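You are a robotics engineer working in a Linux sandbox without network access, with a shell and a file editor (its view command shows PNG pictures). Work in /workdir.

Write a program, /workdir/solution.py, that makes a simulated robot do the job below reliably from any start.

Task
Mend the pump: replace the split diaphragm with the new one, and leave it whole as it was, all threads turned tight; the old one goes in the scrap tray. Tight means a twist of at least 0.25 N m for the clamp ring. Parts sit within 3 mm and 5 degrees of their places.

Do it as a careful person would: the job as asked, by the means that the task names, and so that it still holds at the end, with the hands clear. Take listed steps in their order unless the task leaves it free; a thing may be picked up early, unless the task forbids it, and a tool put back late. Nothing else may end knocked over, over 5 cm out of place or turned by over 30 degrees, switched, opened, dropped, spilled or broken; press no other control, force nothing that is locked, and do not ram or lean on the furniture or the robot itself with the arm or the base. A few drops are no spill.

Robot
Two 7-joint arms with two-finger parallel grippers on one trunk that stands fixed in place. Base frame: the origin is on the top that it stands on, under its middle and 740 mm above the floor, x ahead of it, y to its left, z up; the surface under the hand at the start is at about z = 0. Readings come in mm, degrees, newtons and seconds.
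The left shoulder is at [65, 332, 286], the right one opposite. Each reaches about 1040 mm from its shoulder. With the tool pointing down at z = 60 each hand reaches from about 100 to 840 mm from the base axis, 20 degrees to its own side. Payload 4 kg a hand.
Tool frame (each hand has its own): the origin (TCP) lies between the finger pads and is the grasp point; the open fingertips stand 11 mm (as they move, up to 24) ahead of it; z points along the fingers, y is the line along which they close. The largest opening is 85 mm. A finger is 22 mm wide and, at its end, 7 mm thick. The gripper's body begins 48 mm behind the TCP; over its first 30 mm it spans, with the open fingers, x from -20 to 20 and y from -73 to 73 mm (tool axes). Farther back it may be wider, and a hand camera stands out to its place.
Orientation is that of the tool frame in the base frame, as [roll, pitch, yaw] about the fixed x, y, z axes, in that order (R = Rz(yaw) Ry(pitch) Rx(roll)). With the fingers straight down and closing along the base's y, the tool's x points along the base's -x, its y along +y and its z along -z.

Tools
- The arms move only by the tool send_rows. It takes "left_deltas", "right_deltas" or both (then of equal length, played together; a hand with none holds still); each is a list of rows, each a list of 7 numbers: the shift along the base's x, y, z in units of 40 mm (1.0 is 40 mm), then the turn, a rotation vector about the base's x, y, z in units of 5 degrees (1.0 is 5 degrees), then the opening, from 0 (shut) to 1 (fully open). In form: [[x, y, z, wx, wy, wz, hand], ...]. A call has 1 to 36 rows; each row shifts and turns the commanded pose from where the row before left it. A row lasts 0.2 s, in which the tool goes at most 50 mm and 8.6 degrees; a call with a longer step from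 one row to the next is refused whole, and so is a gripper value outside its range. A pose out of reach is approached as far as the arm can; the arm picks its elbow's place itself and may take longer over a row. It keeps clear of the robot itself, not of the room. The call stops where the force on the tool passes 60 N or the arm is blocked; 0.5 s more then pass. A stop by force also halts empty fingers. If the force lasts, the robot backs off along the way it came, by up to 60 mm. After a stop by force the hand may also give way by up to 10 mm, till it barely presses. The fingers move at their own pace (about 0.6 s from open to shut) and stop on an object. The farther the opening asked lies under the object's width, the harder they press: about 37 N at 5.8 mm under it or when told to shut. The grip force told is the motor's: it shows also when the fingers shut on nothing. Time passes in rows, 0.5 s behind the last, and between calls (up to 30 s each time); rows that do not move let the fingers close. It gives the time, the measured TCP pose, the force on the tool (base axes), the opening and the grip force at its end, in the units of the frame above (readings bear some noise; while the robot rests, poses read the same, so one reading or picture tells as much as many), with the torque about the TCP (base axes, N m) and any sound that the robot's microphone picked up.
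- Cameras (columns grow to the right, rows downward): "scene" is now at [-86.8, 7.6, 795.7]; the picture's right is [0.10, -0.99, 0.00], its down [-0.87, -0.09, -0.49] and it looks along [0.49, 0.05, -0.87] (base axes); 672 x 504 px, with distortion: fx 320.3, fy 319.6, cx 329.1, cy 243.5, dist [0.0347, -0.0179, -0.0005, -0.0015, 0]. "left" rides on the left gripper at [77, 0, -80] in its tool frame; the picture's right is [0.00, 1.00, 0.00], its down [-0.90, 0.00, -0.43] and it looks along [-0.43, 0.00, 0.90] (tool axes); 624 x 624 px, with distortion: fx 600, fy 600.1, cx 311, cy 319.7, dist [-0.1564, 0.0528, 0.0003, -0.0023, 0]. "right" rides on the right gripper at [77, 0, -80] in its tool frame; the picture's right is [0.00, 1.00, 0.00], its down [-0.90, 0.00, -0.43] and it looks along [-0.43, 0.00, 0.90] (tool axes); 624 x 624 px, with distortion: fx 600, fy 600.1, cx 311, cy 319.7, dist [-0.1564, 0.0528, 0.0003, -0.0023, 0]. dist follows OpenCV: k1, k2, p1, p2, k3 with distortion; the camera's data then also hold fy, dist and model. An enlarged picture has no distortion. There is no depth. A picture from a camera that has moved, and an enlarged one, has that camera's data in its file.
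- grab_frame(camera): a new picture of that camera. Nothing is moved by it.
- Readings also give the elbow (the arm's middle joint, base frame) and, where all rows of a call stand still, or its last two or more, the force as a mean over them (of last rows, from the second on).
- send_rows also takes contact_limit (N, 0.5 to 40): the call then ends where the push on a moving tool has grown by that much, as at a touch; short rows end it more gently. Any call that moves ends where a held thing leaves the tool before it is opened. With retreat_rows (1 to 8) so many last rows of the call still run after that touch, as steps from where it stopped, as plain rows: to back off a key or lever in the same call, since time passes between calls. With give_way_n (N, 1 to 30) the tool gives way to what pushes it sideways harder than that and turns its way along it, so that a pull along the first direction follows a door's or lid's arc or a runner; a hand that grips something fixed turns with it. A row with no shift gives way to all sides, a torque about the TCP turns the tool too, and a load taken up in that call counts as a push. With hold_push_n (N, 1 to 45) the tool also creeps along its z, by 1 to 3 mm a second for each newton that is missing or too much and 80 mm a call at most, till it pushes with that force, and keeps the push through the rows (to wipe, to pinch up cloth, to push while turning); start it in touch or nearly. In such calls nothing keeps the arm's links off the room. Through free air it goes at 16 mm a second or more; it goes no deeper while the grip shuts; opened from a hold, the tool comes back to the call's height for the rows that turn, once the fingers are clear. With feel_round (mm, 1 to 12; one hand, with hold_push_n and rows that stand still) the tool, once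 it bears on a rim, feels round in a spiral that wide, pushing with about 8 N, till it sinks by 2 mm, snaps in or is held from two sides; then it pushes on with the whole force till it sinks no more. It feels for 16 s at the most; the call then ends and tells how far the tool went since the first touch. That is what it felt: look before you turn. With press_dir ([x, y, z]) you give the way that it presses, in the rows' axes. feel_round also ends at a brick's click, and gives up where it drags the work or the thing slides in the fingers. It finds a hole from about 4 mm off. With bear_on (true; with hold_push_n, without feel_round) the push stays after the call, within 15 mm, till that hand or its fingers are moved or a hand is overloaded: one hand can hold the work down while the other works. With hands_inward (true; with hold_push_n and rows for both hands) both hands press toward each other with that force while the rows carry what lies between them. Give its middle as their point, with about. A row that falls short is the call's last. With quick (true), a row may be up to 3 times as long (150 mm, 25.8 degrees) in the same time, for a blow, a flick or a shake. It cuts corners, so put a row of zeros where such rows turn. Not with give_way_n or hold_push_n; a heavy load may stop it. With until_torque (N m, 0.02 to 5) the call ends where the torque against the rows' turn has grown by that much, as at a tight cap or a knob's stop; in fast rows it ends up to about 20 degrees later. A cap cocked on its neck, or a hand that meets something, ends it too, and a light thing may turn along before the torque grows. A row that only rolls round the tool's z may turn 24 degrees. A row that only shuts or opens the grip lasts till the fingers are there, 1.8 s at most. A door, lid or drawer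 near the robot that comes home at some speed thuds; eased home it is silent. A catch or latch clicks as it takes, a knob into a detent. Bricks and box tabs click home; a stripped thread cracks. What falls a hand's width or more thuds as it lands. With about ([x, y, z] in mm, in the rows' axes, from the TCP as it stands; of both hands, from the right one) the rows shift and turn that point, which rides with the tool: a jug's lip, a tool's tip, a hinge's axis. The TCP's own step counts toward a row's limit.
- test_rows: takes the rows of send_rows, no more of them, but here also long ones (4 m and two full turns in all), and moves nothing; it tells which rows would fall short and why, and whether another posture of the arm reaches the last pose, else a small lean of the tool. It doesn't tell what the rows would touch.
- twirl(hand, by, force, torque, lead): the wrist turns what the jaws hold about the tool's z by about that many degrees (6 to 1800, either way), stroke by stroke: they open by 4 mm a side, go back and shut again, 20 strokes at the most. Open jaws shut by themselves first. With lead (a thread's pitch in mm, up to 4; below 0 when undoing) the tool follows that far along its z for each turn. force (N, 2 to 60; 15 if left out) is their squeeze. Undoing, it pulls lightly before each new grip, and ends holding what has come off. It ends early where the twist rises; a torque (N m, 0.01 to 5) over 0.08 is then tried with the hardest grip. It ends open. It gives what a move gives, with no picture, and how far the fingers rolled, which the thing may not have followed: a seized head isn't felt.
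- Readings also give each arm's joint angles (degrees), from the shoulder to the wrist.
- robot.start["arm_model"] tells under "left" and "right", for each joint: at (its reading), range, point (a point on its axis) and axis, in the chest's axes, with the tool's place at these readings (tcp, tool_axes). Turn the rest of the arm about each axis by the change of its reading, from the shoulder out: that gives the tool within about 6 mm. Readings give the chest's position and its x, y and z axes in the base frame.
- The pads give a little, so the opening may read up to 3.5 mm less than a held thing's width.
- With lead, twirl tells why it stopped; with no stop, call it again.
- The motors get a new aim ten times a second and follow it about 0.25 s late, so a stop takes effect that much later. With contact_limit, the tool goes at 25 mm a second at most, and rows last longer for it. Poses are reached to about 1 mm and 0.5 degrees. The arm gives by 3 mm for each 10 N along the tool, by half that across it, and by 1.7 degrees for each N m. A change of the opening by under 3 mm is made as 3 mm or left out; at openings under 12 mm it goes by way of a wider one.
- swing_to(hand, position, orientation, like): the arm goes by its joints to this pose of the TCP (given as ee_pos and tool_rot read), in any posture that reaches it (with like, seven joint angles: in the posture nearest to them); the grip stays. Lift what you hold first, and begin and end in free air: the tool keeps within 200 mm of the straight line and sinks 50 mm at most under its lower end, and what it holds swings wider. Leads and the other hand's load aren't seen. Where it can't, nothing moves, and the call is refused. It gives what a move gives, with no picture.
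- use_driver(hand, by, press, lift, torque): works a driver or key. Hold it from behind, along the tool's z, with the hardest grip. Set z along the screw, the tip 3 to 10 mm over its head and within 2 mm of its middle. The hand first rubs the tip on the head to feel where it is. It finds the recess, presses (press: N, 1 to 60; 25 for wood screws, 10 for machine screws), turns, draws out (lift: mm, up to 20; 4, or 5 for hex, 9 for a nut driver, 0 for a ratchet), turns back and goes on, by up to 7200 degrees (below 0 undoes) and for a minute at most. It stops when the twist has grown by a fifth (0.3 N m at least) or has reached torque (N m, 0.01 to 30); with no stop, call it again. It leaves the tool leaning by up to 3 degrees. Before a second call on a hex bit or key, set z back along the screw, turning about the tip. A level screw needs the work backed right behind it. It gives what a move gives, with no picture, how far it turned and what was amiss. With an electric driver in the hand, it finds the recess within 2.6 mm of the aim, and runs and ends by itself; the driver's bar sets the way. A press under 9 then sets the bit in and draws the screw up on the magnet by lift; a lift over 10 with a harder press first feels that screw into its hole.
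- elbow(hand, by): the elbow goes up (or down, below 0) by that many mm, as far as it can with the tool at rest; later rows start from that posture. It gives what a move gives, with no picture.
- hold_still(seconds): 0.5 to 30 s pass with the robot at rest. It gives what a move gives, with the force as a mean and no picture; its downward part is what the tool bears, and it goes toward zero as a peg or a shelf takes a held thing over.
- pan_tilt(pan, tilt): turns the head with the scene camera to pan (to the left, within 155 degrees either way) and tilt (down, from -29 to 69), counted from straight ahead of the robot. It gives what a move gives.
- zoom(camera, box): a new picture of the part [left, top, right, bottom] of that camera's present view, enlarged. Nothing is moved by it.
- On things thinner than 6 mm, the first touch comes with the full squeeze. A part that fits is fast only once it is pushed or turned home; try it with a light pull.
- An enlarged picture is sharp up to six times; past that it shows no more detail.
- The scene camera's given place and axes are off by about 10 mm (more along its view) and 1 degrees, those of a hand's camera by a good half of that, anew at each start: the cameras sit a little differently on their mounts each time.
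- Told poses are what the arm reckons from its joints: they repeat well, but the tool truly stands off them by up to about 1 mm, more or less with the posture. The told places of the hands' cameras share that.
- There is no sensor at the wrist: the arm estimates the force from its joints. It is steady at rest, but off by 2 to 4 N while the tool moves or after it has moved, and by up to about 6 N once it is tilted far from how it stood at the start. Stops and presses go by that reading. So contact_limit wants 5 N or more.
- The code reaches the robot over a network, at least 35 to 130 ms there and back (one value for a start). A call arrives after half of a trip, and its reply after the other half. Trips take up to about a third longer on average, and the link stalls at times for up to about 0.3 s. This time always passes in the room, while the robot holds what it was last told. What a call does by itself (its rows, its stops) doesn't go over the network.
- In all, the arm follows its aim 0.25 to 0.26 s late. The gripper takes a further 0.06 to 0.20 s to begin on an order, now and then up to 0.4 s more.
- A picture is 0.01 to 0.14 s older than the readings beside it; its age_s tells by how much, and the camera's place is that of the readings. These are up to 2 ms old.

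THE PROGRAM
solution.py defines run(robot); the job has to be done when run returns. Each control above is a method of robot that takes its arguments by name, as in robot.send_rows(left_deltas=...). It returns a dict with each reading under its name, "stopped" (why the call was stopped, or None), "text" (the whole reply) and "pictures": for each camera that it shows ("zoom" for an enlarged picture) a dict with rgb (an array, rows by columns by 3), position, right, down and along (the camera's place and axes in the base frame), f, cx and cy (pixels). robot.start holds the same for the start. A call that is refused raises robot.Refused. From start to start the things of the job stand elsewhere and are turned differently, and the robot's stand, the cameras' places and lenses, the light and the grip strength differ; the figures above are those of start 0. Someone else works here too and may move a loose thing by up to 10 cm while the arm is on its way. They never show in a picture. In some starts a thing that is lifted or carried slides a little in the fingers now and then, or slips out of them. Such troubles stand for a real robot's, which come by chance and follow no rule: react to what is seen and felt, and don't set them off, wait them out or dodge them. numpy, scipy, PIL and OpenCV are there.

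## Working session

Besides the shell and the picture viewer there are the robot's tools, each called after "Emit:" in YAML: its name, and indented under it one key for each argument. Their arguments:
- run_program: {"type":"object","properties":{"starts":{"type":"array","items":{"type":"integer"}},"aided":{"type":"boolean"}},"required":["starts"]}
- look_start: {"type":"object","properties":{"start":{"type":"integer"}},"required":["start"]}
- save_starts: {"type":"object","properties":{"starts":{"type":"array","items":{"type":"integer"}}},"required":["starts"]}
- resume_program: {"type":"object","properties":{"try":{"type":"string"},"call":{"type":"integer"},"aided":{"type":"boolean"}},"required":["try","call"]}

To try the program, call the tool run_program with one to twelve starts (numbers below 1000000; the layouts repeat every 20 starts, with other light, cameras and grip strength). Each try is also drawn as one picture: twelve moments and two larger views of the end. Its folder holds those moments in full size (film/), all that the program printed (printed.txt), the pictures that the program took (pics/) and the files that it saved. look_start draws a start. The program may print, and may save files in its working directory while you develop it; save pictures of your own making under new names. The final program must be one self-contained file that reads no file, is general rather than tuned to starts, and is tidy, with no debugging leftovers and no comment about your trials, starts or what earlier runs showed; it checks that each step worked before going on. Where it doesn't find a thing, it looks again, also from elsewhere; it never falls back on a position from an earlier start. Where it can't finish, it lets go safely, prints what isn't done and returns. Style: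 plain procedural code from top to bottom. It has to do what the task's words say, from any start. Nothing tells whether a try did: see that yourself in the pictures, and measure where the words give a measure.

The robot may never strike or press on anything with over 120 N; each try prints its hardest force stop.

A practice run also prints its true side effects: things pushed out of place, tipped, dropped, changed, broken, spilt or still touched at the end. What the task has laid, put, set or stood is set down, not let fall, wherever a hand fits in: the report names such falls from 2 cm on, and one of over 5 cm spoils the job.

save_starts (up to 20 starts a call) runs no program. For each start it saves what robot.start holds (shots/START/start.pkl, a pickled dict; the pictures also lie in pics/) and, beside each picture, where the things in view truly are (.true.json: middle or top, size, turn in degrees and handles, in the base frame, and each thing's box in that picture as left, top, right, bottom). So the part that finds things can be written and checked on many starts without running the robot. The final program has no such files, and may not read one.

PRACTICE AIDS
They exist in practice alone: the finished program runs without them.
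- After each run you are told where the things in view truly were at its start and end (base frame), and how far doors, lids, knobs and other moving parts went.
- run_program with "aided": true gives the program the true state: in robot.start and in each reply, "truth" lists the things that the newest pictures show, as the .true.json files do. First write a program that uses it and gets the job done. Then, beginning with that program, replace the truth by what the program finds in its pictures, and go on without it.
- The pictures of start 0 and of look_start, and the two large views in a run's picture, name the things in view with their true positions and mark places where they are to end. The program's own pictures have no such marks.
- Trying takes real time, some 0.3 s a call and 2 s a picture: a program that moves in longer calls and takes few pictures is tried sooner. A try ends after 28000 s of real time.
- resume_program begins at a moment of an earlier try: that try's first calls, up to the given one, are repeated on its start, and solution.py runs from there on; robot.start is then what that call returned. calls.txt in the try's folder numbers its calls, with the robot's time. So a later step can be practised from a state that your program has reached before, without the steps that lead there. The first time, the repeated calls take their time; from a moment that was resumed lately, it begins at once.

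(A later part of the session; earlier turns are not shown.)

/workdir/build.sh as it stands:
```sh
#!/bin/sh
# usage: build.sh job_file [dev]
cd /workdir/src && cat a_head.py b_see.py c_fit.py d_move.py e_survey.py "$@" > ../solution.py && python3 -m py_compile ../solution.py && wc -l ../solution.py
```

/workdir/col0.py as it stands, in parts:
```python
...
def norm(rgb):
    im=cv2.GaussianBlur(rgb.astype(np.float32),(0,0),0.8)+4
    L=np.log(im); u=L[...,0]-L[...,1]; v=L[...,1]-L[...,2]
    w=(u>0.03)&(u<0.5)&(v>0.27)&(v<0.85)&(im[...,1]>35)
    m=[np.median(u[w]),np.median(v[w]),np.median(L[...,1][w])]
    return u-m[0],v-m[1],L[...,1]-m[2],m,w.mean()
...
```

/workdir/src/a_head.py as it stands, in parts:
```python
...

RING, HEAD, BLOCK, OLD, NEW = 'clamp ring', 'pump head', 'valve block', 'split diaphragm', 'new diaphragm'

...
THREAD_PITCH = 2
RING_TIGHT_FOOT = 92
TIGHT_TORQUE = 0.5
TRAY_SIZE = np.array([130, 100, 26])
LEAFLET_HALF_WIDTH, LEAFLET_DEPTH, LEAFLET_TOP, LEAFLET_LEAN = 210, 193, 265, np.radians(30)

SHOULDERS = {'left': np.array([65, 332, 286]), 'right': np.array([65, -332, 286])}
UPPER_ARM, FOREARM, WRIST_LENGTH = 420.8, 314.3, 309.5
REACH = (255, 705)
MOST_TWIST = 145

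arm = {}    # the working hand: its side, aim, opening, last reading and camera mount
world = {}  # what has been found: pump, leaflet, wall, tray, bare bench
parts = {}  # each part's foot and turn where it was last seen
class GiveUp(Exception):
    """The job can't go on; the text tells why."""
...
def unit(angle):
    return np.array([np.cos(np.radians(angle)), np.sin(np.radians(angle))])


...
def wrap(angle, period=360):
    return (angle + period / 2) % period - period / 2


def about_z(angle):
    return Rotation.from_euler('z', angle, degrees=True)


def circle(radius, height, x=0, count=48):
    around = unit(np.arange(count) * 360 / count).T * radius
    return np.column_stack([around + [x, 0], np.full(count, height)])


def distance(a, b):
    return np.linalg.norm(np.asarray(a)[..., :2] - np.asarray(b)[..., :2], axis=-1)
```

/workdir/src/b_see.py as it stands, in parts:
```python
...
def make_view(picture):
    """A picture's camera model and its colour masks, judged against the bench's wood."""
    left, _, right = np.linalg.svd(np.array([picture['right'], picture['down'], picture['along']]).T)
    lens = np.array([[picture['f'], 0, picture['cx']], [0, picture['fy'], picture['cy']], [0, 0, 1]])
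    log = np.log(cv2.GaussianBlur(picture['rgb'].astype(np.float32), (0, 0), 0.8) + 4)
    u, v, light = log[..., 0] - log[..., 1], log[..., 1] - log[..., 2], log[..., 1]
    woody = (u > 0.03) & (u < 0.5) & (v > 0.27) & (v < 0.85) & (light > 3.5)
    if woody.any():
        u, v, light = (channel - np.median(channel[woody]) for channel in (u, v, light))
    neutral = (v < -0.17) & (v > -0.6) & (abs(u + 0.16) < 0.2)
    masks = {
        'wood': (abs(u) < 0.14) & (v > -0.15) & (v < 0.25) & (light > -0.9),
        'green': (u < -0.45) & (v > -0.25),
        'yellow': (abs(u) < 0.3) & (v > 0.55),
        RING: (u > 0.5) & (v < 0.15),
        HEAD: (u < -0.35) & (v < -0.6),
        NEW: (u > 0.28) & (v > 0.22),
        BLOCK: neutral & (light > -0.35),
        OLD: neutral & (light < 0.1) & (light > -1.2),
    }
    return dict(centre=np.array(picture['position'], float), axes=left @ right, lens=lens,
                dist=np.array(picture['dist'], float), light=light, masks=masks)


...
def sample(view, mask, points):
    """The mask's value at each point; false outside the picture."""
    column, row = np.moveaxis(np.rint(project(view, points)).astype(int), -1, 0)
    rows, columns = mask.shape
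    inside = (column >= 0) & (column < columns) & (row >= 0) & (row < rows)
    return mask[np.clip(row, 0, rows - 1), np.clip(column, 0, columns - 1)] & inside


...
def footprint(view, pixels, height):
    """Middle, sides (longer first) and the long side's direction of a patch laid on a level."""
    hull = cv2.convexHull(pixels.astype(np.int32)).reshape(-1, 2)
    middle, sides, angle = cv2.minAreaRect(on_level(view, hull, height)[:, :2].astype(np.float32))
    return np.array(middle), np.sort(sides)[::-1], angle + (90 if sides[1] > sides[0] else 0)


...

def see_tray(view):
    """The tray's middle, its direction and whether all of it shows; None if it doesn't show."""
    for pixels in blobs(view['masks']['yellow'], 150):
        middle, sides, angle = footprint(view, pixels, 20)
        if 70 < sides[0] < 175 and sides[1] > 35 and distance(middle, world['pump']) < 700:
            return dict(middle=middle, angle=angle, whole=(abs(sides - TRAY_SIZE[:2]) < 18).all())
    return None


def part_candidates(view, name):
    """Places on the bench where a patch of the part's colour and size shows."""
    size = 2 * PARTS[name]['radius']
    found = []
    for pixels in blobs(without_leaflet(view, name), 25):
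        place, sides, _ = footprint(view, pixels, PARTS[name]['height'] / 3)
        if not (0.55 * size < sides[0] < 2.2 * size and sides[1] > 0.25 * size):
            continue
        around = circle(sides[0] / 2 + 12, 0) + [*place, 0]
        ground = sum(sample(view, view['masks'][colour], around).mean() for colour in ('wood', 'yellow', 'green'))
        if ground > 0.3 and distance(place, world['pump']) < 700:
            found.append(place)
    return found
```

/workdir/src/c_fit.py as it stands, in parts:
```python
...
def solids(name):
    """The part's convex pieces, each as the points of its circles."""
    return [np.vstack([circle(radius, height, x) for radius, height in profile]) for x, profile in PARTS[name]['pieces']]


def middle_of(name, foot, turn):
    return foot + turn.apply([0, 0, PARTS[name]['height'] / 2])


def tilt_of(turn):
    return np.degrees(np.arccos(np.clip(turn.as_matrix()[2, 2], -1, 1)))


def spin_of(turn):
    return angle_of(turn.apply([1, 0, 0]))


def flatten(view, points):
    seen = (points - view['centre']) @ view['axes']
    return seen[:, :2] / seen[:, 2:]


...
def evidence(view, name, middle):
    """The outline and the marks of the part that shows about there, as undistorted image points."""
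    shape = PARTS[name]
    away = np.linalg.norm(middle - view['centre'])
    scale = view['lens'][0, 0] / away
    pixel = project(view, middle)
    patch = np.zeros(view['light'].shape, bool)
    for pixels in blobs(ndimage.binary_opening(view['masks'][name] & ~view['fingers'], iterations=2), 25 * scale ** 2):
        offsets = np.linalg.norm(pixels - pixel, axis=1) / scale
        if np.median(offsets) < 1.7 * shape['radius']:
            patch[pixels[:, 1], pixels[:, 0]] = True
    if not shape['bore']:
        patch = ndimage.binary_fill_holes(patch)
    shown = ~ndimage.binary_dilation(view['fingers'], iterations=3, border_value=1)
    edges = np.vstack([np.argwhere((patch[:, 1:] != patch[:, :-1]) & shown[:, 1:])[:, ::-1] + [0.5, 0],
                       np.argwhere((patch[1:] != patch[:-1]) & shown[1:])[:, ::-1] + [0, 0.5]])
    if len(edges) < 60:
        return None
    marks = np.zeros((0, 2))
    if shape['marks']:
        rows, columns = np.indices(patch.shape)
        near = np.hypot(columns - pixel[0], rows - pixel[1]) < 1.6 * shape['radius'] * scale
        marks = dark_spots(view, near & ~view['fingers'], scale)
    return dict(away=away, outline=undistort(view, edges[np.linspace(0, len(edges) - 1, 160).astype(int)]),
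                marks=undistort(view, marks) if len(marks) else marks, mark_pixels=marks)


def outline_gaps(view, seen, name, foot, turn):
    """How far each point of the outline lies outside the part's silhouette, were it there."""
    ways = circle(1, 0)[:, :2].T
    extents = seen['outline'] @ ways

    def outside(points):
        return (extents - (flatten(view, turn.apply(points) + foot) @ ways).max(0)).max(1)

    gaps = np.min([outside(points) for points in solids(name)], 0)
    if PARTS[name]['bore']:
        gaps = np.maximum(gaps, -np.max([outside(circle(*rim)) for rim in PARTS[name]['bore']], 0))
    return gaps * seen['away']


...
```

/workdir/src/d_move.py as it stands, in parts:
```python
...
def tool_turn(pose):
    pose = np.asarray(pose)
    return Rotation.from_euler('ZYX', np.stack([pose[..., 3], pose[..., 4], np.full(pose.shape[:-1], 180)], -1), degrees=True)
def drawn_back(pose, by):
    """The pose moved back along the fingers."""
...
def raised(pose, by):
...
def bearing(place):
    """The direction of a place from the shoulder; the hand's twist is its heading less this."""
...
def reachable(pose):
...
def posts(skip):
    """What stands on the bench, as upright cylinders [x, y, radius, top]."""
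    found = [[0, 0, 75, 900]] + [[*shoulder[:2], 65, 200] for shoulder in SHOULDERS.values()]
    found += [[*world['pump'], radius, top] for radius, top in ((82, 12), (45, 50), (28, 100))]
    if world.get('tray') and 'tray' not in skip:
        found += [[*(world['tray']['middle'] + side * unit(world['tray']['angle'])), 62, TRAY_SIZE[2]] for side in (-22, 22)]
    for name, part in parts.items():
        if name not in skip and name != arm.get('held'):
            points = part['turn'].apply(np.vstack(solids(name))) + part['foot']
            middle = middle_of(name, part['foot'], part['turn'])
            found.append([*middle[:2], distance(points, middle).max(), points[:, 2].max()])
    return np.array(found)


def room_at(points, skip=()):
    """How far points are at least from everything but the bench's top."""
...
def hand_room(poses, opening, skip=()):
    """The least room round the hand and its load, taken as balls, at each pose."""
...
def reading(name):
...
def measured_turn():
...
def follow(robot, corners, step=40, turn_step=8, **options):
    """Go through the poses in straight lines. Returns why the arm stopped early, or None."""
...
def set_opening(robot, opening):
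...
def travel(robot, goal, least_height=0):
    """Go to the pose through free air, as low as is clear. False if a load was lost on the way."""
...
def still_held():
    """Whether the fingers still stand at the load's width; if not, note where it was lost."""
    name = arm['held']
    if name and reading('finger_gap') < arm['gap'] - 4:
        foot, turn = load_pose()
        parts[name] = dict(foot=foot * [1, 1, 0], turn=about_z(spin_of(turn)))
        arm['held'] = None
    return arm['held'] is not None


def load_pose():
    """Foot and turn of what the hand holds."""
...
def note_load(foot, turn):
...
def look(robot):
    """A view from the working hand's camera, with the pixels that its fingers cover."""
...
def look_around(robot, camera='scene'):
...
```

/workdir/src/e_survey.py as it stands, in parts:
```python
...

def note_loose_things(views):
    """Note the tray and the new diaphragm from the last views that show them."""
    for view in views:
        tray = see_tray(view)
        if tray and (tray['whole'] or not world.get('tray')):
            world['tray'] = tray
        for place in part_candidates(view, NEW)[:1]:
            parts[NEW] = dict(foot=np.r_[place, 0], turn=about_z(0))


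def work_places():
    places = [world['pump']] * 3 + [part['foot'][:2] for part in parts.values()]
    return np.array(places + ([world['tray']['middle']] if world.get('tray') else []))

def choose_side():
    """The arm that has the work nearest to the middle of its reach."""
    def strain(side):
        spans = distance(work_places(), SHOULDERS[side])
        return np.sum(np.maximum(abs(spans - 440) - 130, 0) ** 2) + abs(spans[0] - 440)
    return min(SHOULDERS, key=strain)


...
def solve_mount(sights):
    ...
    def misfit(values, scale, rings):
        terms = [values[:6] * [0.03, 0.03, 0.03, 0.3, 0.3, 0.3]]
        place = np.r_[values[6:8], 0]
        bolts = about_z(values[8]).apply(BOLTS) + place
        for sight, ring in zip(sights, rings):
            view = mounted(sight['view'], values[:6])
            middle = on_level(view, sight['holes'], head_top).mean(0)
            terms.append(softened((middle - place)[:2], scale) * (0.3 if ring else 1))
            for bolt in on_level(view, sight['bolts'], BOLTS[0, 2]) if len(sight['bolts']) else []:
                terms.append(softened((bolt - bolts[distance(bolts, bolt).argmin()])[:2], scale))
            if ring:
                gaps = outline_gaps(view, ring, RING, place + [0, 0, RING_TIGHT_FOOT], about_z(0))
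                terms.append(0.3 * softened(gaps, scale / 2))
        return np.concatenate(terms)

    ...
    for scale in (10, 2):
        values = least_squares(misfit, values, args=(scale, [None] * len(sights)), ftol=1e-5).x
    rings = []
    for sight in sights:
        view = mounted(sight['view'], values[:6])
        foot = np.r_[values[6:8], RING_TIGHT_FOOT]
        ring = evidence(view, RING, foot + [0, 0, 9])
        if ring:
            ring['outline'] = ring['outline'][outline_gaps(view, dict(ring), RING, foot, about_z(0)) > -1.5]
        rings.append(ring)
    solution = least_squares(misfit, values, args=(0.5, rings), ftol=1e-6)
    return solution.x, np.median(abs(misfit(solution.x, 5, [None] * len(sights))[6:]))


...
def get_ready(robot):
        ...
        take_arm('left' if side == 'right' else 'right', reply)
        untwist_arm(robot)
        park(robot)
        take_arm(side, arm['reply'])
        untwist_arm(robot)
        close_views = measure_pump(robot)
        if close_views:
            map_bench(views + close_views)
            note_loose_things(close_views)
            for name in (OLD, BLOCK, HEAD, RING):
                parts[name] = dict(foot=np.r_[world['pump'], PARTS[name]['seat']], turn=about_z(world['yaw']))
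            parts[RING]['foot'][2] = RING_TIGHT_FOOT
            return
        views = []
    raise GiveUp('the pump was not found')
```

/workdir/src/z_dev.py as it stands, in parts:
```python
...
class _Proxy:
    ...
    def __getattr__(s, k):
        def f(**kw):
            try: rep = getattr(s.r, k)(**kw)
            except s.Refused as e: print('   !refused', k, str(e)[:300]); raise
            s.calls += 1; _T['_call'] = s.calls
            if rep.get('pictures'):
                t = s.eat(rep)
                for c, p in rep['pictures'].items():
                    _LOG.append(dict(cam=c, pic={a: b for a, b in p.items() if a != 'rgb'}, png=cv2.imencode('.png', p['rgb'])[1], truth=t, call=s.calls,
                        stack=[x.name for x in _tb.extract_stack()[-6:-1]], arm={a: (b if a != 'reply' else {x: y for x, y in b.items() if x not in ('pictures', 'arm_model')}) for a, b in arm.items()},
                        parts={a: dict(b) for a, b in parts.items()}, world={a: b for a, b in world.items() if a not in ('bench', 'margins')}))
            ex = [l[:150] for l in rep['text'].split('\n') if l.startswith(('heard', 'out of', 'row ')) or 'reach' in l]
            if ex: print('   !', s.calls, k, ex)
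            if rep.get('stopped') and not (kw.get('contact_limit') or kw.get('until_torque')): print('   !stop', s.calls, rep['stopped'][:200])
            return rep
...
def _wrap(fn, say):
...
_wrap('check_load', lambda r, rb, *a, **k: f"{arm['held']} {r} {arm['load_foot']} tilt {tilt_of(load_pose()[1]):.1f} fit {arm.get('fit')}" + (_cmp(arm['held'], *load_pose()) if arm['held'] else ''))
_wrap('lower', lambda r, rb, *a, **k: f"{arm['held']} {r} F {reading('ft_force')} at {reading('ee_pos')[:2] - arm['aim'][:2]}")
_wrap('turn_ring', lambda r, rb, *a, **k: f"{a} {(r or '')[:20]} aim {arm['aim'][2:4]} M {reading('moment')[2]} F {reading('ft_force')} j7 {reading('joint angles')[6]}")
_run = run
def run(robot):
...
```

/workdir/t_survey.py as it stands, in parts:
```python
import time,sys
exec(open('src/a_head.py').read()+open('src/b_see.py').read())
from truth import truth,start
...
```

```bash
cd /workdir && python3 - <<'E'
s=open('src/a_head.py').read()
old=s[s.index("RING, HEAD, BLOCK, OLD, NEW ="):s.index("BOLTS = ")]
new='''RING, HEAD, BLOCK, TRAY = 'clamp ring', 'pump head', 'valve block', 'scrap tray'
OLD, NEW = 'split diaphragm', 'new diaphragm'

# pieces: convex solids, each spanned by level circles (radius, height, x, y); bore: circles
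# that one sees through; marks: dark spots on top; period: the turn after which it looks the same.
# width: between the pads; opening: to pass the fingers round it; hold: the TCP above the foot.
# seat, entry: the foot's height when it is home in the pump, and when it begins to go in.
DIAPHRAGM = dict(pieces=[[(20.3, 0), (20.3, 3)], [(6, 0), (6, 20)]], bore=[], marks=[], period=0,
                 radius=20.5, height=20, width=12, opening=19, hold=32, seat=88, entry=100)
PARTS = {
    RING: dict(pieces=[[(29, 0), (29, 17), (28.6, 18)]], bore=[(21.8, 18), (21.8, 13), (25.4, 0)], marks=[], period=0,
               radius=29, height=18, width=58, opening=74, hold=22, seat=98.6, entry=146),
    HEAD: dict(pieces=[[(24, 0), (24, 4.7)], [(21.1, 0), (21.1, 23.5), (20, 25.2)]]
               + [[(4.8, 20, x), (4.8, 43, x), (4.3, 46, x)] for x in (-10.5, 10.5)],
               bore=[], marks=[(10.5, 0, 46), (-10.5, 0, 46)], period=180,
               radius=24, height=46, width=42, opening=62, hold=29, seat=100, entry=115),
    BLOCK: dict(pieces=[[(20.5, 0), (20.5, 8)], [(17.5, 0), (17.5, 21), (16.5, 23)]], bore=[],
                marks=[(10.5 * np.cos(a), 10.5 * np.sin(a), 23) for a in np.radians(range(0, 360, 72))], period=72,
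                radius=20.5, height=23, width=35, opening=55, hold=33.5, seat=92, entry=108),
    OLD: DIAPHRAGM,
    NEW: DIAPHRAGM,
    TRAY: dict(pieces=[[(radius, height, x, y) for radius, height in ((7, 0), (10, 23), (9, 26))
                        for x in (-55, 55) for y in (-40, 40)]],
               bore=[], marks=[], period=180, radius=78, height=26),
}
TRAY_FLOOR = 4
'''
s=s.replace(old,new).replace("TRAY_SIZE = np.array([130, 100, 26])\n","")
s=s.replace('''def circle(radius, height, x=0, count=48):
    around = unit(np.arange(count) * 360 / count).T * radius
    return np.column_stack([around + [x, 0], np.full(count, height)])''','''def circle(radius, height, x=0, y=0):
    return np.column_stack([unit(np.arange(0, 360, 7.5)).T * radius + [x, y], np.full(48, height)])''')
s=s.replace("pump, leaflet, wall, tray, bare bench","pump, leaflet, wall, bare bench")
s=s.replace("MOST_TWIST = 145\n","MOST_TWIST = 145\nSTROKE = 120\nTRIES = 8\n")
open('src/a_head.py','w').write(s)

s=open('src/b_see.py').read()
s=s.replace("'yellow': (abs","TRAY: (abs").replace("('wood', 'yellow', 'green')","('wood', TRAY, 'green')")
s=s.replace(s[s.index("def see_tray(view):"):s.index("def part_candidates")],"")
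s=s.replace('''    """Places on the bench where a patch of the part's colour and size shows."""''','''    """Foot and spin, on the bench, of each patch that has about the part's colour and size."""''')
s=s.replace("place, sides, _ = footprint(view, pixels, PARTS[name]['height'] / 3)","place, sides, angle = footprint(view, pixels, PARTS[name]['height'] / 2)")
s=s.replace("around = circle(sides[0] / 2 + 12, 0) + [*place, 0]","around = circle(sides[0] * 0.6 + 8, 0, *place)")
s=s.replace("            found.append(place)\n    return found","            found.append((np.r_[place, 0], angle))\n    return found")
open('src/b_see.py','w').write(s)

s=open('src/c_fit.py').read()
s=s.replace("return [np.vstack([circle(radius, height, x) for radius, height in profile]) for x, profile in PARTS[name]['pieces']]","return [np.vstack([circle(*rim) for rim in piece]) for piece in PARTS[name]['pieces']]")
s=s.replace("25 * scale ** 2):\n        offsets","25 * scale ** 2):\n        offsets")
s=s.replace("    return dict(away=away, outline=","    return dict(view=view, away=away, outline=")
old=s[s.index("def outline_gaps"):]
new='''def outline_gaps(seen, name, foot, turn):
    """How far each point of the outline lies outside the part's silhouette, were it there."""
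    ways = circle(1, 0)[:, :2].T
    extents = seen['outline'] @ ways
    matrix = seen.get('squash', np.eye(3)) @ turn.as_matrix()

    def outside(points):
        return (extents - (flatten(seen['view'], points @ matrix.T + foot) @ ways).max(0)).max(1)

    gaps = np.min([outside(points) for points in solids(name)], 0)
    if PARTS[name]['bore']:
        gaps = np.maximum(gaps, -np.max([outside(circle(*rim)) for rim in PARTS[name]['bore']], 0))
    return gaps * seen['away']


def mark_gaps(seen, name, foot, turn):
    """The offset of each spot that was seen from the nearest of the part's marks."""
    if not len(seen['marks']):
        return np.zeros((0, 2))
    offsets = seen['marks'][:, None] - flatten(seen['view'], turn.apply(PARTS[name]['marks']) + foot)
    nearest = np.linalg.norm(offsets, axis=2).argmin(1)
    return offsets[np.arange(len(offsets)), nearest] * seen['away']


def softened(gaps, scale):
    """Gaps whose squares grow only slowly beyond the scale, so that stray points count little."""
    return np.sign(gaps) * np.sqrt(np.log1p((gaps / scale) ** 2)) * scale


def fit_part(name, sights, foot, turn, firmness):
    """The part's foot and turn near the guess, with the shares of its outline and marks that fit.

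    firmness holds the height and the tilt to the guess.
    """
    hold = np.array([0.01, 0.01, firmness, firmness / 3, firmness / 3, 0.01])

    def placed(change):
        return foot + change[:3], Rotation.from_rotvec(change[3:], degrees=True) * turn

    def misfit(change, scale):
        pose = placed(change)
        return np.concatenate([change * hold] + [softened(outline_gaps(seen, name, *pose), scale) for seen in sights]
                              + [4 * softened(mark_gaps(seen, name, *pose).ravel(), scale) for seen in sights])

    change = np.zeros(6)
    for scale in (4, 1, 0.3):
        change = least_squares(misfit, change, args=(scale,), ftol=1e-4, max_nfev=25).x
    pose = placed(change)
    outline = np.mean([abs(outline_gaps(seen, name, *pose)) < 0.6 + PARTS[name]['radius'] / 60 for seen in sights])
    marks = np.mean([(np.linalg.norm(mark_gaps(seen, name, *pose), axis=1) < 1.2).sum() for seen in sights])
    return dict(foot=pose[0], turn=pose[1], outline=outline, marks=marks / max(1, len(PARTS[name]['marks'])))


def goodness(found):
    return found['outline'] + found['marks'] / 2


def fit_upright(name, view, foot, spin):
    """The fit of the part standing at that height, with the spin nearest to the given one, or None."""
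    period = PARTS[name]['period']
    seen = evidence(view, name, foot + [0, 0, PARTS[name]['height'] / 2])
    if not seen:
        return None
    shares = (0, -1 / 3, 1 / 3) if period else (0,)
    best = max((fit_part(name, [seen], foot, about_z(spin + share * period), 30) for share in shares), key=goodness)
    best['turn'] = about_z(spin + (wrap(spin_of(best['turn']) - spin, period) if period else 0))
    return best


'''
s=s.replace(old,new); open('src/c_fit.py','w').write(s)

s=open('src/d_move.py').read()
s=s.replace(s[s.index("    if world.get('tray') and"):s.index("    for name, part in parts.items():")],"")
s=s.replace("if name not in skip and name != arm.get('held'):","if name not in skip and name != arm.get('held') and not part.get('lost'):")
s=s.replace("parts[name] = dict(foot=foot * [1, 1, 0], turn=about_z(spin_of(turn)))","parts[name] = dict(foot=foot * [1, 1, 0], turn=about_z(spin_of(turn)), lost=True)")
open('src/d_move.py','w').write(s)

s=open('src/e_survey.py').read()
old=s[s.index("def note_loose_things"):s.index("def choose_side")]
new='''def note_loose_things(views):
    """Note roughly where the tray and the new diaphragm are, from the first view that shows each."""
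    for name in (TRAY, NEW):
        for foot, spin in [found for view in views for found in part_candidates(view, name)][:1]:
            parts[name] = dict(foot=foot, turn=about_z(spin))


def work_places():
    return np.array([world['pump']] * 3 + [part['foot'][:2] for part in parts.values()])


'''
s=s.replace(old,new)
s=s.replace("            note_loose_things(close_views)\n","            note_loose_things(views + close_views)\n")
s=s.replace("gaps = outline_gaps(view, ring, RING, place","gaps = outline_gaps(dict(ring, view=view), RING, place")
s=s.replace("outline_gaps(view, dict(ring), RING, foot","outline_gaps(ring, RING, foot")
open('src/e_survey.py','w').write(s)
E
cat > src/f_job.py <<'E'
# ---------------------------------------------------------------- finding a part

def on_pump(name):
    return distance(parts[name]['foot'], world['pump']) < 45 and parts[name]['foot'][2] > 50


def spin_error(name):
    """How far the part is turned from the way it sat in the pump."""
    period = PARTS[name]['period']
    return wrap(spin_of(parts[name]['turn']) - world['spins'][name], period) if period else 0


def seated(name):
    part = parts[name]
    return (distance(part['foot'], world['pump']) < 3 and abs(part['foot'][2] - PARTS[name]['seat']) < 2.5
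            and tilt_of(part['turn']) < 4)


def easiest(poses, opening, skip=(), cost=lambda pose: 0, back=60):
    """Of the poses that the arm reaches, also drawn back, the one with room and the least strain."""
    poses = [pose for pose in poses if reachable(pose) and reachable(drawn_back(pose, back))]
    if not poses:
        return None
    room = np.minimum(hand_room(poses, opening, skip), hand_room([drawn_back(pose, 30) for pose in poses], opening, skip))
    strain = [abs(pose[4]) / 3 + abs(pose[3] - bearing(pose)) / 100 + cost(pose) for pose in poses]
    return poses[np.argmin(strain + np.maximum(12 - room, 0))]


def grip_pose(name):
    """The best pose in which to take the part as it stands, or None."""
    part, shape = parts[name], PARTS[name]
    pinch = part['foot'] + [0, 0, shape['hold'] - 15]
    spin = spin_of(part['turn'])
    headings = bearing(pinch) + wrap(spin + np.arange(0, 360, 15) - bearing(pinch))
    poses = [drawn_back(np.r_[pinch + [0, 0, abs(lean) / 15], heading, lean], 15)
             for lean in (0, 10, -10, 20, -20, 30, -30) for heading in headings]

    def cost(pose):
        if name == RING and on_pump(RING):
            return abs(pose[3] - bearing(pose) + STROKE) / 20
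        at_pump = wrap(pose[3] + world['spins'].get(name, spin) - spin - bearing(world['pump']))
        barbs_hidden = name == HEAD and abs(wrap(pose[3] - spin + 90, 180)) > 5
        return 1.5 * barbs_hidden + (abs(at_pump) / 100 + 5 * (abs(at_pump) > 135) if shape['period'] else 0)

    return easiest(poses, shape['opening'], [name], cost)


def view_pose(place, height):
    """A pose that looks down on the place from that height, or from as near as the arm gets."""
    shoulder = SHOULDERS[arm['side']][:2]
    span = np.clip(distance(place, shoulder), 235, np.sqrt(695 ** 2 - (height + WRIST_LENGTH - SHOULDERS['left'][2]) ** 2))
    spot = shoulder + span * unit(bearing(place))
    poses = [np.r_[spot, height + higher, bearing(place) + twist, 0] for higher in (0, 40, 80, 120) for twist in range(-135, 136, 15)]

    def cost(pose):
        aside = (place[:2] - spot) @ unit(pose[3])
        return (pose[2] - height) / 10 + abs(pose[3] - arm['aim'][3]) / 100 + aside / 10

    return easiest(poses, arm['opening'], cost=cost, back=0)


def believable(name, found):
    if found is None:
        return False
    if PARTS[name]['marks']:
        return found['marks'] > 0.7 and found['outline'] > 0.45
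    return found['outline'] > (0.45 if found['foot'][2] > 50 or name == TRAY else 0.75)


def look_closely(robot, name):
    """Go over where the part is thought to be and measure it. Returns whether it stands there."""
    for _ in range(3):
        part = parts[name]
        pose = None if name == TRAY else grip_pose(name)
        pose = None if pose is None else drawn_back(pose, 55)
        if pose is None or hand_room(pose, 85)[0] < 0:
            pose = view_pose(part['foot'], part['foot'][2] + 140)
        if not travel(robot, pose):
            return False
        if name == OLD and on_pump(OLD):
            return True
        view = look(robot)
        spin = spin_of(part['turn'])
        found = fit_upright(name, view, part['foot'], spin)
        if not believable(name, found):
            fits = [fit_upright(name, view, foot, spin) for foot, _ in part_candidates(view, name)[:3]]
            found = next((fit for fit in fits if believable(name, fit)), None)
        if not found:
            return False
        parts[name] = dict(found, view=view)
        if distance(found['foot'], part['foot']) < (25 if name == TRAY else 10):
            break
    return True


def guesses(robot, name):
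    """Feet where the part may be: where it was, then what wider and wider looks turn up."""
    last = parts.get(name)
    if last and not last.get('lost'):
        yield last['foot']
    centre = last['foot'] if last else np.r_[world['pump'], 0]
    spots = world['bench'][(world['bench'][:, :2] % 170 == 0).all(1)]
    spots = spots[(distance(spots, SHOULDERS[arm['side']]) < 800) & (distance(spots, world['pump']) < 600)]
    for count, spot in enumerate([centre] + sorted(spots, key=lambda spot: distance(spot, centre))):
        pose = view_pose(spot, 250)
        if pose is None:
            continue
        if not travel(robot, pose):
            return
        views = [look(robot)] + ([look_around(robot)] if count in (1, 4) else [])
        if name != TRAY and sample(views[0], views[0]['masks'][name], circle(18, 108, *world['pump'])).mean() > 0.25:
            yield np.r_[world['pump'], PARTS[name]['seat']]
        feet = [foot for view in views for foot, _ in part_candidates(view, name)]
        yield from sorted(feet, key=lambda foot: distance(foot, centre))[:3]


def locate(robot, name):
    """Find the part and measure it from close by. False only if the hand lost its load meanwhile."""
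    load = arm['held']
    if not load and arm['opening'] < 85:
        set_opening(robot, 85)
    turn = parts[name]['turn'] if name in parts else about_z(0)
    for foot in guesses(robot, name):
        parts[name] = dict(foot=foot, turn=turn)
        if look_closely(robot, name):
            return True
        parts[name]['lost'] = True
        if load != arm['held']:
            break
    if load != arm['held']:
        return False
    raise GiveUp(f'the {name} was not found')


# ---------------------------------------------------------------- taking, carrying and setting down

def close_on(robot, width):
    """Shut the fingers; returns whether something of that width is between them."""
    set_opening(robot, width - 8 if width > 20 else 0)
    arm['gap'] = float(reading('finger_gap'))
    return abs(arm['gap'] - width) < 4.5


def draw_back(robot, opening):
    set_opening(robot, opening)
    arm['held'] = None
    follow(robot, [drawn_back(arm['aim'], 55)], step=25)


def grasp(robot, name):
    """Close the fingers on the part that was just located. Returns whether they hold it."""
    part, shape = parts[name], PARTS[name]
    pose = grip_pose(name)
    if pose is None:
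        raise GiveUp(f'the {name} is out of reach')
    arm['opening'] = shape['opening']
    if np.linalg.norm(drawn_back(pose, 55) - arm['aim']) > 15:
        travel(robot, drawn_back(pose, 55))
    follow(robot, [drawn_back(pose, 45)] * 2)
    if follow(robot, [pose], step=5, contact_limit=10) or not close_on(robot, shape['width']):
        draw_back(robot, shape['opening'])
        return False
    arm['held'] = name
    note_load(part['foot'], part['turn'])
    arm['load_foot'][1] = 0
    return True


def lift(robot):
    """Raise the load gently until it is clear of what it stood on or in. Returns whether it is held."""
    name = arm['held']
    by = PARTS[name]['entry'] + 8 - load_pose()[0][2] if on_pump(name) else 20
    stuck = follow(robot, [raised(arm['aim'], max(by, 10))], step=5, contact_limit=20)
    if still_held() and stuck:
        lower(robot, by)
        draw_back(robot, PARTS[name]['opening'])
    return arm['held'] is not None


def pick_up(robot, name):
    if not grasp(robot, name):
        return False
    if name == RING and on_pump(RING):
        unscrew(robot)
    return still_held() and lift(robot)


def lower(robot, by):
    """Go down slowly, by that much at most. Returns whether the load touched something."""
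    return bool(follow(robot, [raised(arm['aim'], -by)], step=2, contact_limit=6)) and still_held()


def upright_lean():
    """The hand's lean at which its load stands upright."""
    axis = arm['load_turn'].apply([0, 0, 1])
    return np.degrees(np.arctan2(-axis[0], -axis[2]))


def resting_pose(place, level, heading, lean):
    """The hand's pose that has the load's middle over the place and its lowest point at the level."""
    name, turn = arm['held'], tool_turn([0, 0, 0, heading, lean])
    points = turn.apply(arm['load_turn'].apply(np.vstack(solids(name))) + arm['load_foot'])
    middle = turn.apply(middle_of(name, arm['load_foot'], arm['load_turn']))
    return np.r_[place[:2] - middle[:2], level - points[:, 2].min(), heading, lean]


def check_load(robot):
    """Measure how the load sits in the fingers. Returns whether that is known well."""
    name = arm['held']
    foot, turn = load_pose()
    seen = evidence(look(robot), name, middle_of(name, foot, turn))
    if not seen:
        return False
    if PARTS[name] is DIAPHRAGM:
        closing = measured_turn().apply([0, 1, 0])
        seen['squash'] = np.eye(3) - np.outer(closing, closing) * (1 - min(1, arm['gap'] / DIAPHRAGM['width']))
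    as_taken, slid = (fit_part(name, [seen], foot, turn, firmness) for firmness in (3, 0.1))
    found = slid if goodness(slid) > goodness(as_taken) + 0.2 else as_taken
    arm['fit'] = [round(goodness(f), 2) for f in (as_taken, slid)], slid['foot'] - as_taken['foot'], round(tilt_of(slid['turn']), 1)
    note_load(found['foot'], found['turn'])
    return found['outline'] > 0.6 or found['marks'] > 0.9


def set_down(robot, pose, skip_height=20):
    """Set the load down at the pose, by touch. Returns False if something was in the way."""
    name = arm['held']
    if not travel(robot, raised(pose, skip_height)):
        return True
    touched = lower(robot, skip_height + 8)
    if not arm['held']:
        return True
    if not touched or arm['aim'][2] > pose[2] + 12:
        follow(robot, [raised(pose, 40)])
        return not still_held()
    foot, turn = load_pose()
    level = TRAY_FLOOR if TRAY in parts and distance(foot, parts[TRAY]['foot']) < 50 else 0
    parts[name] = dict(foot=np.r_[foot[:2], level], turn=about_z(spin_of(turn)))
    draw_back(robot, PARTS[name]['opening'] + 6)
    return True


def free_spots():
    """Bare places on the bench, best first: near the pump, with room round them, easy to reach."""
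    spots = world['bench']
    spans = distance(spots, SHOULDERS[arm['side']])
    strain = (distance(spots, world['pump']) + 8 * np.maximum(80 - room_at(spots), 0) + 4 * np.maximum(70 - world['margins'], 0)
              + 4 * np.maximum(abs(spans - 460) - 160, 0))
    chosen = []
    for spot in spots[np.argsort(strain)[:600]]:
        if all(distance(spot, other) > 60 for other in chosen):
            chosen.append(spot)
    return chosen[:6]


def set_aside(robot):
    """Stand the load on a free place of the bench."""
    name = arm['held']
    twist = arm['aim'][3] - bearing(arm['aim'])
    for spot in free_spots():
        poses = [resting_pose(spot, 0, bearing(spot) + way, upright_lean()) for way in range(-135, 136, 15)]
        pose = easiest(poses, PARTS[name]['opening'], cost=lambda pose: abs(pose[3] - bearing(pose) - twist) / 80)
        if pose is not None and set_down(robot, pose):
            return
    raise GiveUp(f'there is no free place for the {name}')


def lay_in_tray(robot):
    if not locate(robot, TRAY):
        return
    tray = parts[TRAY]
    places = [tray['foot'] + tray['turn'].apply([x, y, 0]) for x in (0, -25, 25) for y in (0, -12, 12)]
    poses = [resting_pose(place, TRAY_FLOOR, bearing(place) + way, upright_lean() + lean)
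             for place in places for way in range(-135, 136, 45) for lean in (0, 8, -8, 16, -16, 24, -24)]
    pose = easiest(poses, DIAPHRAGM['opening'], [TRAY],
                   lambda pose: distance(pose, tray['foot']) / 20 + abs(pose[3] - arm['aim'][3]) / 80)
    if pose is None:
        raise GiveUp(f'the {TRAY} is out of reach')
    if not set_down(robot, pose):
        set_aside(robot)


def lower_into_pump(robot):
    """Let the load down into its seat, feeling for it nearby if it catches. Returns whether it let go."""
    name = arm['held']
    shape = PARTS[name]

    def over(height, offset=(0, 0)):
        heading = bearing(world['pump'])
        if shape['period']:
            spin = spin_of(tool_turn([0, 0, 0, 0, upright_lean()]) * arm['load_turn'])
            headings = heading + wrap(world['spins'][name] + np.arange(0, 360, shape['period']) - spin - heading)
            heading = next(way for way in headings if abs(way - heading) <= MOST_TWIST)
        return resting_pose(world['pump'] + offset, height, heading, upright_lean())

    if abs(upright_lean()) > 12 or not reachable(over(shape['seat'])):
        return False
    if not travel(robot, over(shape['entry'] + 14)):
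        return True
    if not check_load(robot) or abs(upright_lean()) > 12:
        return False
    height = shape['entry'] + 4
    for offset in [np.zeros(2)] + [radius * unit(way) for radius in (1, 2) for way in range(0, 360, 60)]:
        follow(robot, [over(max(height, load_pose()[0][2]), offset), over(height, offset)], step=8)
        touched = still_held() and lower(robot, height - shape['seat'] + 5)
        if not arm['held']:
            return True
        foot, turn = load_pose()
        if touched and foot[2] < shape['seat'] + 3:
            parts[name] = dict(foot=np.r_[world['pump'], shape['seat']], turn=about_z(spin_of(turn)))
            draw_back(robot, shape['opening'])
            return True
        height = foot[2] + 3
        follow(robot, [raised(arm['aim'], 3)])
    follow(robot, [over(shape['entry'] + 14)], step=5)
    return not still_held()


# ---------------------------------------------------------------- the clamp ring's thread

def turn_ring(robot, by, turn_step=8, **options):
    """Turn the hand about the pump's axis, following the thread's lead."""
    return follow(robot, [arm['aim'] + [0, 0, by / 360 * THREAD_PITCH, by, 0]], turn_step=turn_step, **options)


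def regrip_ring(robot, twist):
    """Open, turn the hand back to that twist, and take the ring again."""
    set_opening(robot, PARTS[RING]['opening'])
    follow(robot, [np.r_[world['pump'], arm['aim'][2], bearing(world['pump']) + twist, 0]])
    if not close_on(robot, PARTS[RING]['width']):
        raise GiveUp(f'the {RING} was not between the fingers')


def unscrew(robot):
    """Turn the held ring, stroke by stroke, until a light pull lifts it."""
    for _ in range(14):
        low = arm['aim']
        if not follow(robot, [raised(low, 6)], step=1.5, contact_limit=8) or not still_held():
            return
        follow(robot, [low])
        if low[3] > bearing(world['pump']):
            regrip_ring(robot, -STROKE)
        turn_ring(robot, bearing(world['pump']) + STROKE - arm['aim'][3])
    raise GiveUp(f'the {RING} does not come off')


def feel_tight(robot):
    """Turn on by small steps while the ring resists. Returns whether it came tight."""
    firm = 0
    while arm['aim'][3] > bearing(world['pump']) - MOST_TWIST:
        twist = reading('moment')[2]
        firm = firm + 1 if twist >= TIGHT_TORQUE else firm
        if firm >= 2 or twist < 0.15:
            break
        turn_ring(robot, -2)
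    return firm >= 2


def screw_on(robot):
    """Run the ring down its thread and tighten it."""
    hold = PARTS[RING]['hold']
    arm['opening'] = PARTS[RING]['opening']
    start = np.r_[world['pump'], parts[RING]['foot'][2] + hold, bearing(world['pump']) + STROKE, 0]
    travel(robot, np.r_[start[:2], max(arm['aim'][2], 180), start[3:]])
    if follow(robot, [start], step=5, contact_limit=10):
        raise GiveUp(f'the fingers did not get round the {RING}')
    end = bearing(world['pump']) - STROKE
    for _ in range(9):
        regrip_ring(robot, STROKE)
        while arm['aim'][3] > end + 1:
            to_go = (arm['aim'][2] - hold - RING_TIGHT_FOOT) / THREAD_PITCH * 360
            if to_go > 200:
                stopped = turn_ring(robot, -min(arm['aim'][3] - end, to_go - 190), until_torque=0.4)
            else:
                stopped = turn_ring(robot, end - arm['aim'][3], turn_step=3, until_torque=0.3)
            if not stopped:
                continue
            if feel_tight(robot):
                parts[RING]['foot'][2] = RING_TIGHT_FOOT
                draw_back(robot, 85)
                return
            turn_ring(robot, -3)
    raise GiveUp(f'the {RING} does not come tight')


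def straighten_head(robot):
    """Turn the head back by its top, where it stands out of the loose ring, if it has been dragged round."""
    for _ in range(3):
        locate(robot, HEAD)
        error = spin_error(HEAD)
        if abs(error) < 2:
            return
        arm['opening'] = PARTS[HEAD]['opening']
        pose = np.r_[world['pump'], parts[RING]['foot'][2] + PARTS[RING]['height'] + 24, arm['aim'][3], 0]
        if not follow(robot, [pose], step=5, contact_limit=10) and close_on(robot, PARTS[HEAD]['width']):
            follow(robot, [pose - [0, 0, 0, error, 0]], turn_step=3)
        draw_back(robot, 85)


# ---------------------------------------------------------------- the job

def take_off(robot, name):
    """Take the part off the pump and stand it on the bench."""
    for attempt in range(TRIES):
        locate(robot, name)
        if attempt == 0 and PARTS[name]['period']:
            spin = spin_of(parts[name]['turn'])
            world['spins'][name] = spin - wrap(spin - world['yaw'], PARTS[name]['period'] / 2)
        if not on_pump(name):
            return
        if pick_up(robot, name):
            set_aside(robot)
    raise GiveUp(f'the {name} could not be taken off')


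def scrap(robot):
    """Take the split diaphragm out and lay it in the tray."""
    for _ in range(TRIES):
        locate(robot, OLD)
        part = parts[OLD]
        if not on_pump(OLD) and sample(part['view'], part['view']['masks'][TRAY], circle(25, 8, *part['foot'][:2])).mean() > 0.7:
            return
        if pick_up(robot, OLD):
            lay_in_tray(robot)
    raise GiveUp(f'the {OLD} could not be laid in the tray')


def put_in(robot, name):
    """Seat the part in the pump, turned as the one that came out was."""
    for _ in range(TRIES):
        locate(robot, name)
        if seated(name) and abs(spin_error(name)) < 3.5:
            return
        if pick_up(robot, name) and not lower_into_pump(robot):
            set_aside(robot)
    raise GiveUp(f'the {name} could not be seated')


def tighten(robot):
    straighten_head(robot)
    screw_on(robot)
    locate(robot, RING)
    locate(robot, HEAD)
    if not seated(HEAD) or abs(spin_error(HEAD)) > 4.5:
        raise GiveUp(f'the {HEAD} does not sit as it did')


def clear_off(robot):
    """Set down what is still held, open the fingers and raise the hand."""
    if arm['held'] and still_held() and not lower(robot, 3):
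        set_aside(robot)
    draw_back(robot, max(arm['opening'], float(reading('finger_gap')) + 10))
    follow(robot, [np.r_[arm['aim'][:2], max(arm['aim'][2], 240), arm['aim'][3:]]])


def run(robot):
    steps = [('find the pump', get_ready, ())]
    steps += [(f'take off the {name}', take_off, (name,)) for name in (RING, HEAD, BLOCK)]
    steps += [(f'lay the {OLD} in the {TRAY}', scrap, ())]
    steps += [(f'put in the {name}', put_in, (name,)) for name in (NEW, BLOCK, HEAD, RING)]
    steps += [(f'tighten the {RING}', tighten, ())]
    for store in (arm, world, parts):
        store.clear()
    world['spins'] = {}
    for number, (_, step, arguments) in enumerate(steps):
        try:
            step(robot, *arguments)
        except (GiveUp, robot.Refused) as trouble:
            print(f'Stopped: {trouble}. Not done:', '; '.join(entry[0] for entry in steps[number:]) + '.')
            break
    else:
        print('The pump is mended.')
    if arm:
        try:
            clear_off(robot)
        except (GiveUp, robot.Refused) as trouble:
            print(f'The hand is not clear: {trouble}.')
E
python3 - <<'E'
s=open('/workdir/src/z_dev.py').read()
s=s.replace("""fit {parts[n].get('fit', -1):.2f} m{parts[n].get('marks')}\"""","""fit {parts[n].get('outline', -1):.2f} m{parts[n].get('marks', -1):.1f}\"""")
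s=s.replace("parts={a: dict(b) for a, b in parts.items()}","parts={a: {x: y for x, y in b.items() if x != 'view'} for a, b in parts.items()}")
s=s.replace("""f"{arm['held']} {r} F {reading('ft_force')} at""","""f"{arm['held']} {r} foot {load_pose()[0] - np.r_[world['pump'], 0]} F {reading('ft_force')} at""")
s=s.replace("_run = run","_wrap('look_closely', lambda r, rb, n: None if r else f'{n} FAILED')\n_run = run")
s=s.replace("""            if rep.get('stopped') and not (kw.get('contact_limit') or kw.get('until_torque')):""","""            if rep.get('stopped') and (not (kw.get('contact_limit') or kw.get('until_torque')) or 'left the' in rep['stopped'] or 'slip' in rep['stopped']):""")
open('/workdir/src/z_dev.py','w').write(s)
E
./build.sh f_job.py z_dev.py; python3 -m pyflakes solution.py 2>/dev/null | head; python3 -c "
exec(open('solution.py').read())
t=tool_turn([0,0,0,30,20]); arm['load_turn']=t.inv(); print(upright_lean())"
```

```text
1301 ../solution.py
19.999999999999996
```

```bash
cd /workdir && wc -l src/*; grep -c '^$' solution.py; grep '^def ' solution.py | sort | uniq -d
```

```text
   87 src/a_head.py
  167 src/b_see.py
  132 src/c_fit.py
  220 src/d_move.py
  156 src/e_survey.py
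  476 src/f_job.py
    3 src/x_cal.py
   63 src/z_dev.py
 1304 total
236
def run(robot):
```

Emit:
run_program:
  starts: [0]
  aided: true

```text
start 0: the program ran to its end; ended at 544 s after 234 calls; force stops 0; side effects: none; picture: runs/013_start0/film.png
truly, at the start (base frame, mm): new diaphragm middle [320.0, -156.0, 10.0], turned -177.0 degrees; pump head middle [320.0, 100.0, 123.0], turned -90.0 degrees; clamp ring middle [320.0, 100.0, 101.0], turned -90.0 degrees; scrap tray inside top [350.0, 370.0, 4.0], turned -90.0 degrees; pump leaflet middle [517.0, 11.0, 133.0], turned -106.0 degrees; scrap tray middle [350.0, 370.0, 13.0], turned -90.0 degrees
truly, at the end (base frame, mm): pump head middle [320.0, 100.0, 123.0], turned -92.0 degrees; clamp ring middle [320.0, 100.0, 101.0], turned 23.0 degrees; split diaphragm middle [352.0, 372.0, 14.0], turned -37.0 degrees; scrap tray inside top [350.0, 370.0, 4.0], turned -90.0 degrees; pump leaflet middle [517.0, 11.0, 133.0], turned -106.0 degrees; scrap tray middle [350.0, 370.0, 13.0], turned -90.0 degrees
 -162.1] M -0.04 F [ 1.1 -0.1  1.9] j7 89.1
[186|31] turn_ring (np.float64(-240.0),)  aim [ 117.9 -162.1] M -0.06 F [ 3.9 -0.4  0. ] j7 88.8
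[190|31] turn_ring (np.float64(-240.0),)  aim [ 116.6 -162.1] M 0.08 F [ 1.9 -3.  -1. ] j7 89.0
[194|31] turn_ring (np.float64(-240.0),)  aim [ 115.3 -162.1] M -0.02 F [ 2.9 -2.6  1.2] j7 88.9
[198|31] turn_ring (np.float64(-37.91943228617072),)  aim [115.1  40. ] M -0.08 F [ 3.  -0.9  5.1] j7 -76.6
[200|31] turn_ring (np.float64(-202.08056771382928),) stopped in row 28 (l aim [120.4 -39.9] M 0.12 F [1.1 1.  0. ] j7 -9.3
[201|31] turn_ring (-3,)  aim [120.4 -42.9] M 0.33 F [ 1.6 -0.1  0.4] j7 -7.5
[202|31] turn_ring (np.float64(-119.22687713105168),) stopped in row 3 (le aim [120.3 -50.6] M -0.34 F [2.6 0.8 0.8] j7 -0.5
[203|31] turn_ring (-3,)  aim [120.3 -53.6] M 0.97 F [0.4 0.4 1. ] j7 -0.2
[204|31] turn_ring (np.float64(-108.48222528322268),)  aim [ 119.7 -162.1] M 0.69 F [0.5 2.4 2.4] j7 87.2
[208|31] turn_ring (np.float64(-240.0),) stopped in row 2 (le aim [119.7  77.7] M -0.39 F [ 1.   0.2 -0.1] j7 -108.0
[209|31] turn_ring (-3,)  aim [119.7  74.7] M 0.81 F [ 1.7 -1.1 -0.5] j7 -107.1
[210|31] turn_ring (np.float64(-236.7948717948718),)  aim [ 118.4 -162.1] M 0.58 F [ 1.4 -0.6  0.8] j7 87.8
[214|31] turn_ring (np.float64(-240.0),) stopped in row 2 (le aim [118.4  77.5] M -0.19 F [-1.7  0.8 -0.1] j7 -107.7
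[215|31] turn_ring (-3,)  aim [118.4  74.5] M 1.07 F [-1.4  0.5  0.5] j7 -106.9
[216|31] turn_ring (np.float64(-236.5897435897436),)  aim [ 117.1 -162.1] M 0.5 F [ 1.1 -1.4  2.9] j7 87.4
[220|31] turn_ring (np.float64(-240.0),) stopped in row 2 (le aim [117.1  77.7] M -0.34 F [0.1 1.6 0.9] j7 -108.0
[221|31] turn_ring (-3,)  aim [117.   74.7] M 1.12 F [ 0.5  1.8 -0.5] j7 -107.3
[222|31] turn_ring (np.float64(-236.7948717948718),) stopped in row 16 (l aim [116.4 -37.5] M -0.5 F [-0.4  4.5  1.5] j7 -11.1
[223|31] turn_ring (-3,)  aim [116.4 -40.5] M 0.91 F [-2.1  1.6  0.5] j7 -10.9
[224|31] turn_ring (np.float64(-121.67148805610344),)  aim [ 115.7 -162.1] M 0.62 F [ 0.  -2.4  0.6] j7 87.1
[229|31] turn_ring (np.float64(-119.7731228689517),) stopped in row 2 (le aim [120.1  77.8] M -0.16 F [2.5 2.6 0.2] j7 -108.3
[230|31] turn_ring (-3,)  aim [120.1  74.8] M 1.0 F [-0.2  2.8  0.2] j7 -108.1
[231|31] turn_ring (np.float64(-236.92792433604606),)  aim [ 118.8 -162.1] M 0.66 F [-0.7  0.1  0.2] j7 87.4
Stopped: the clamp ring does not come tight. Not done: tighten the clamp ring.
calls 234 pics 32 clock 544.2 real 578
```

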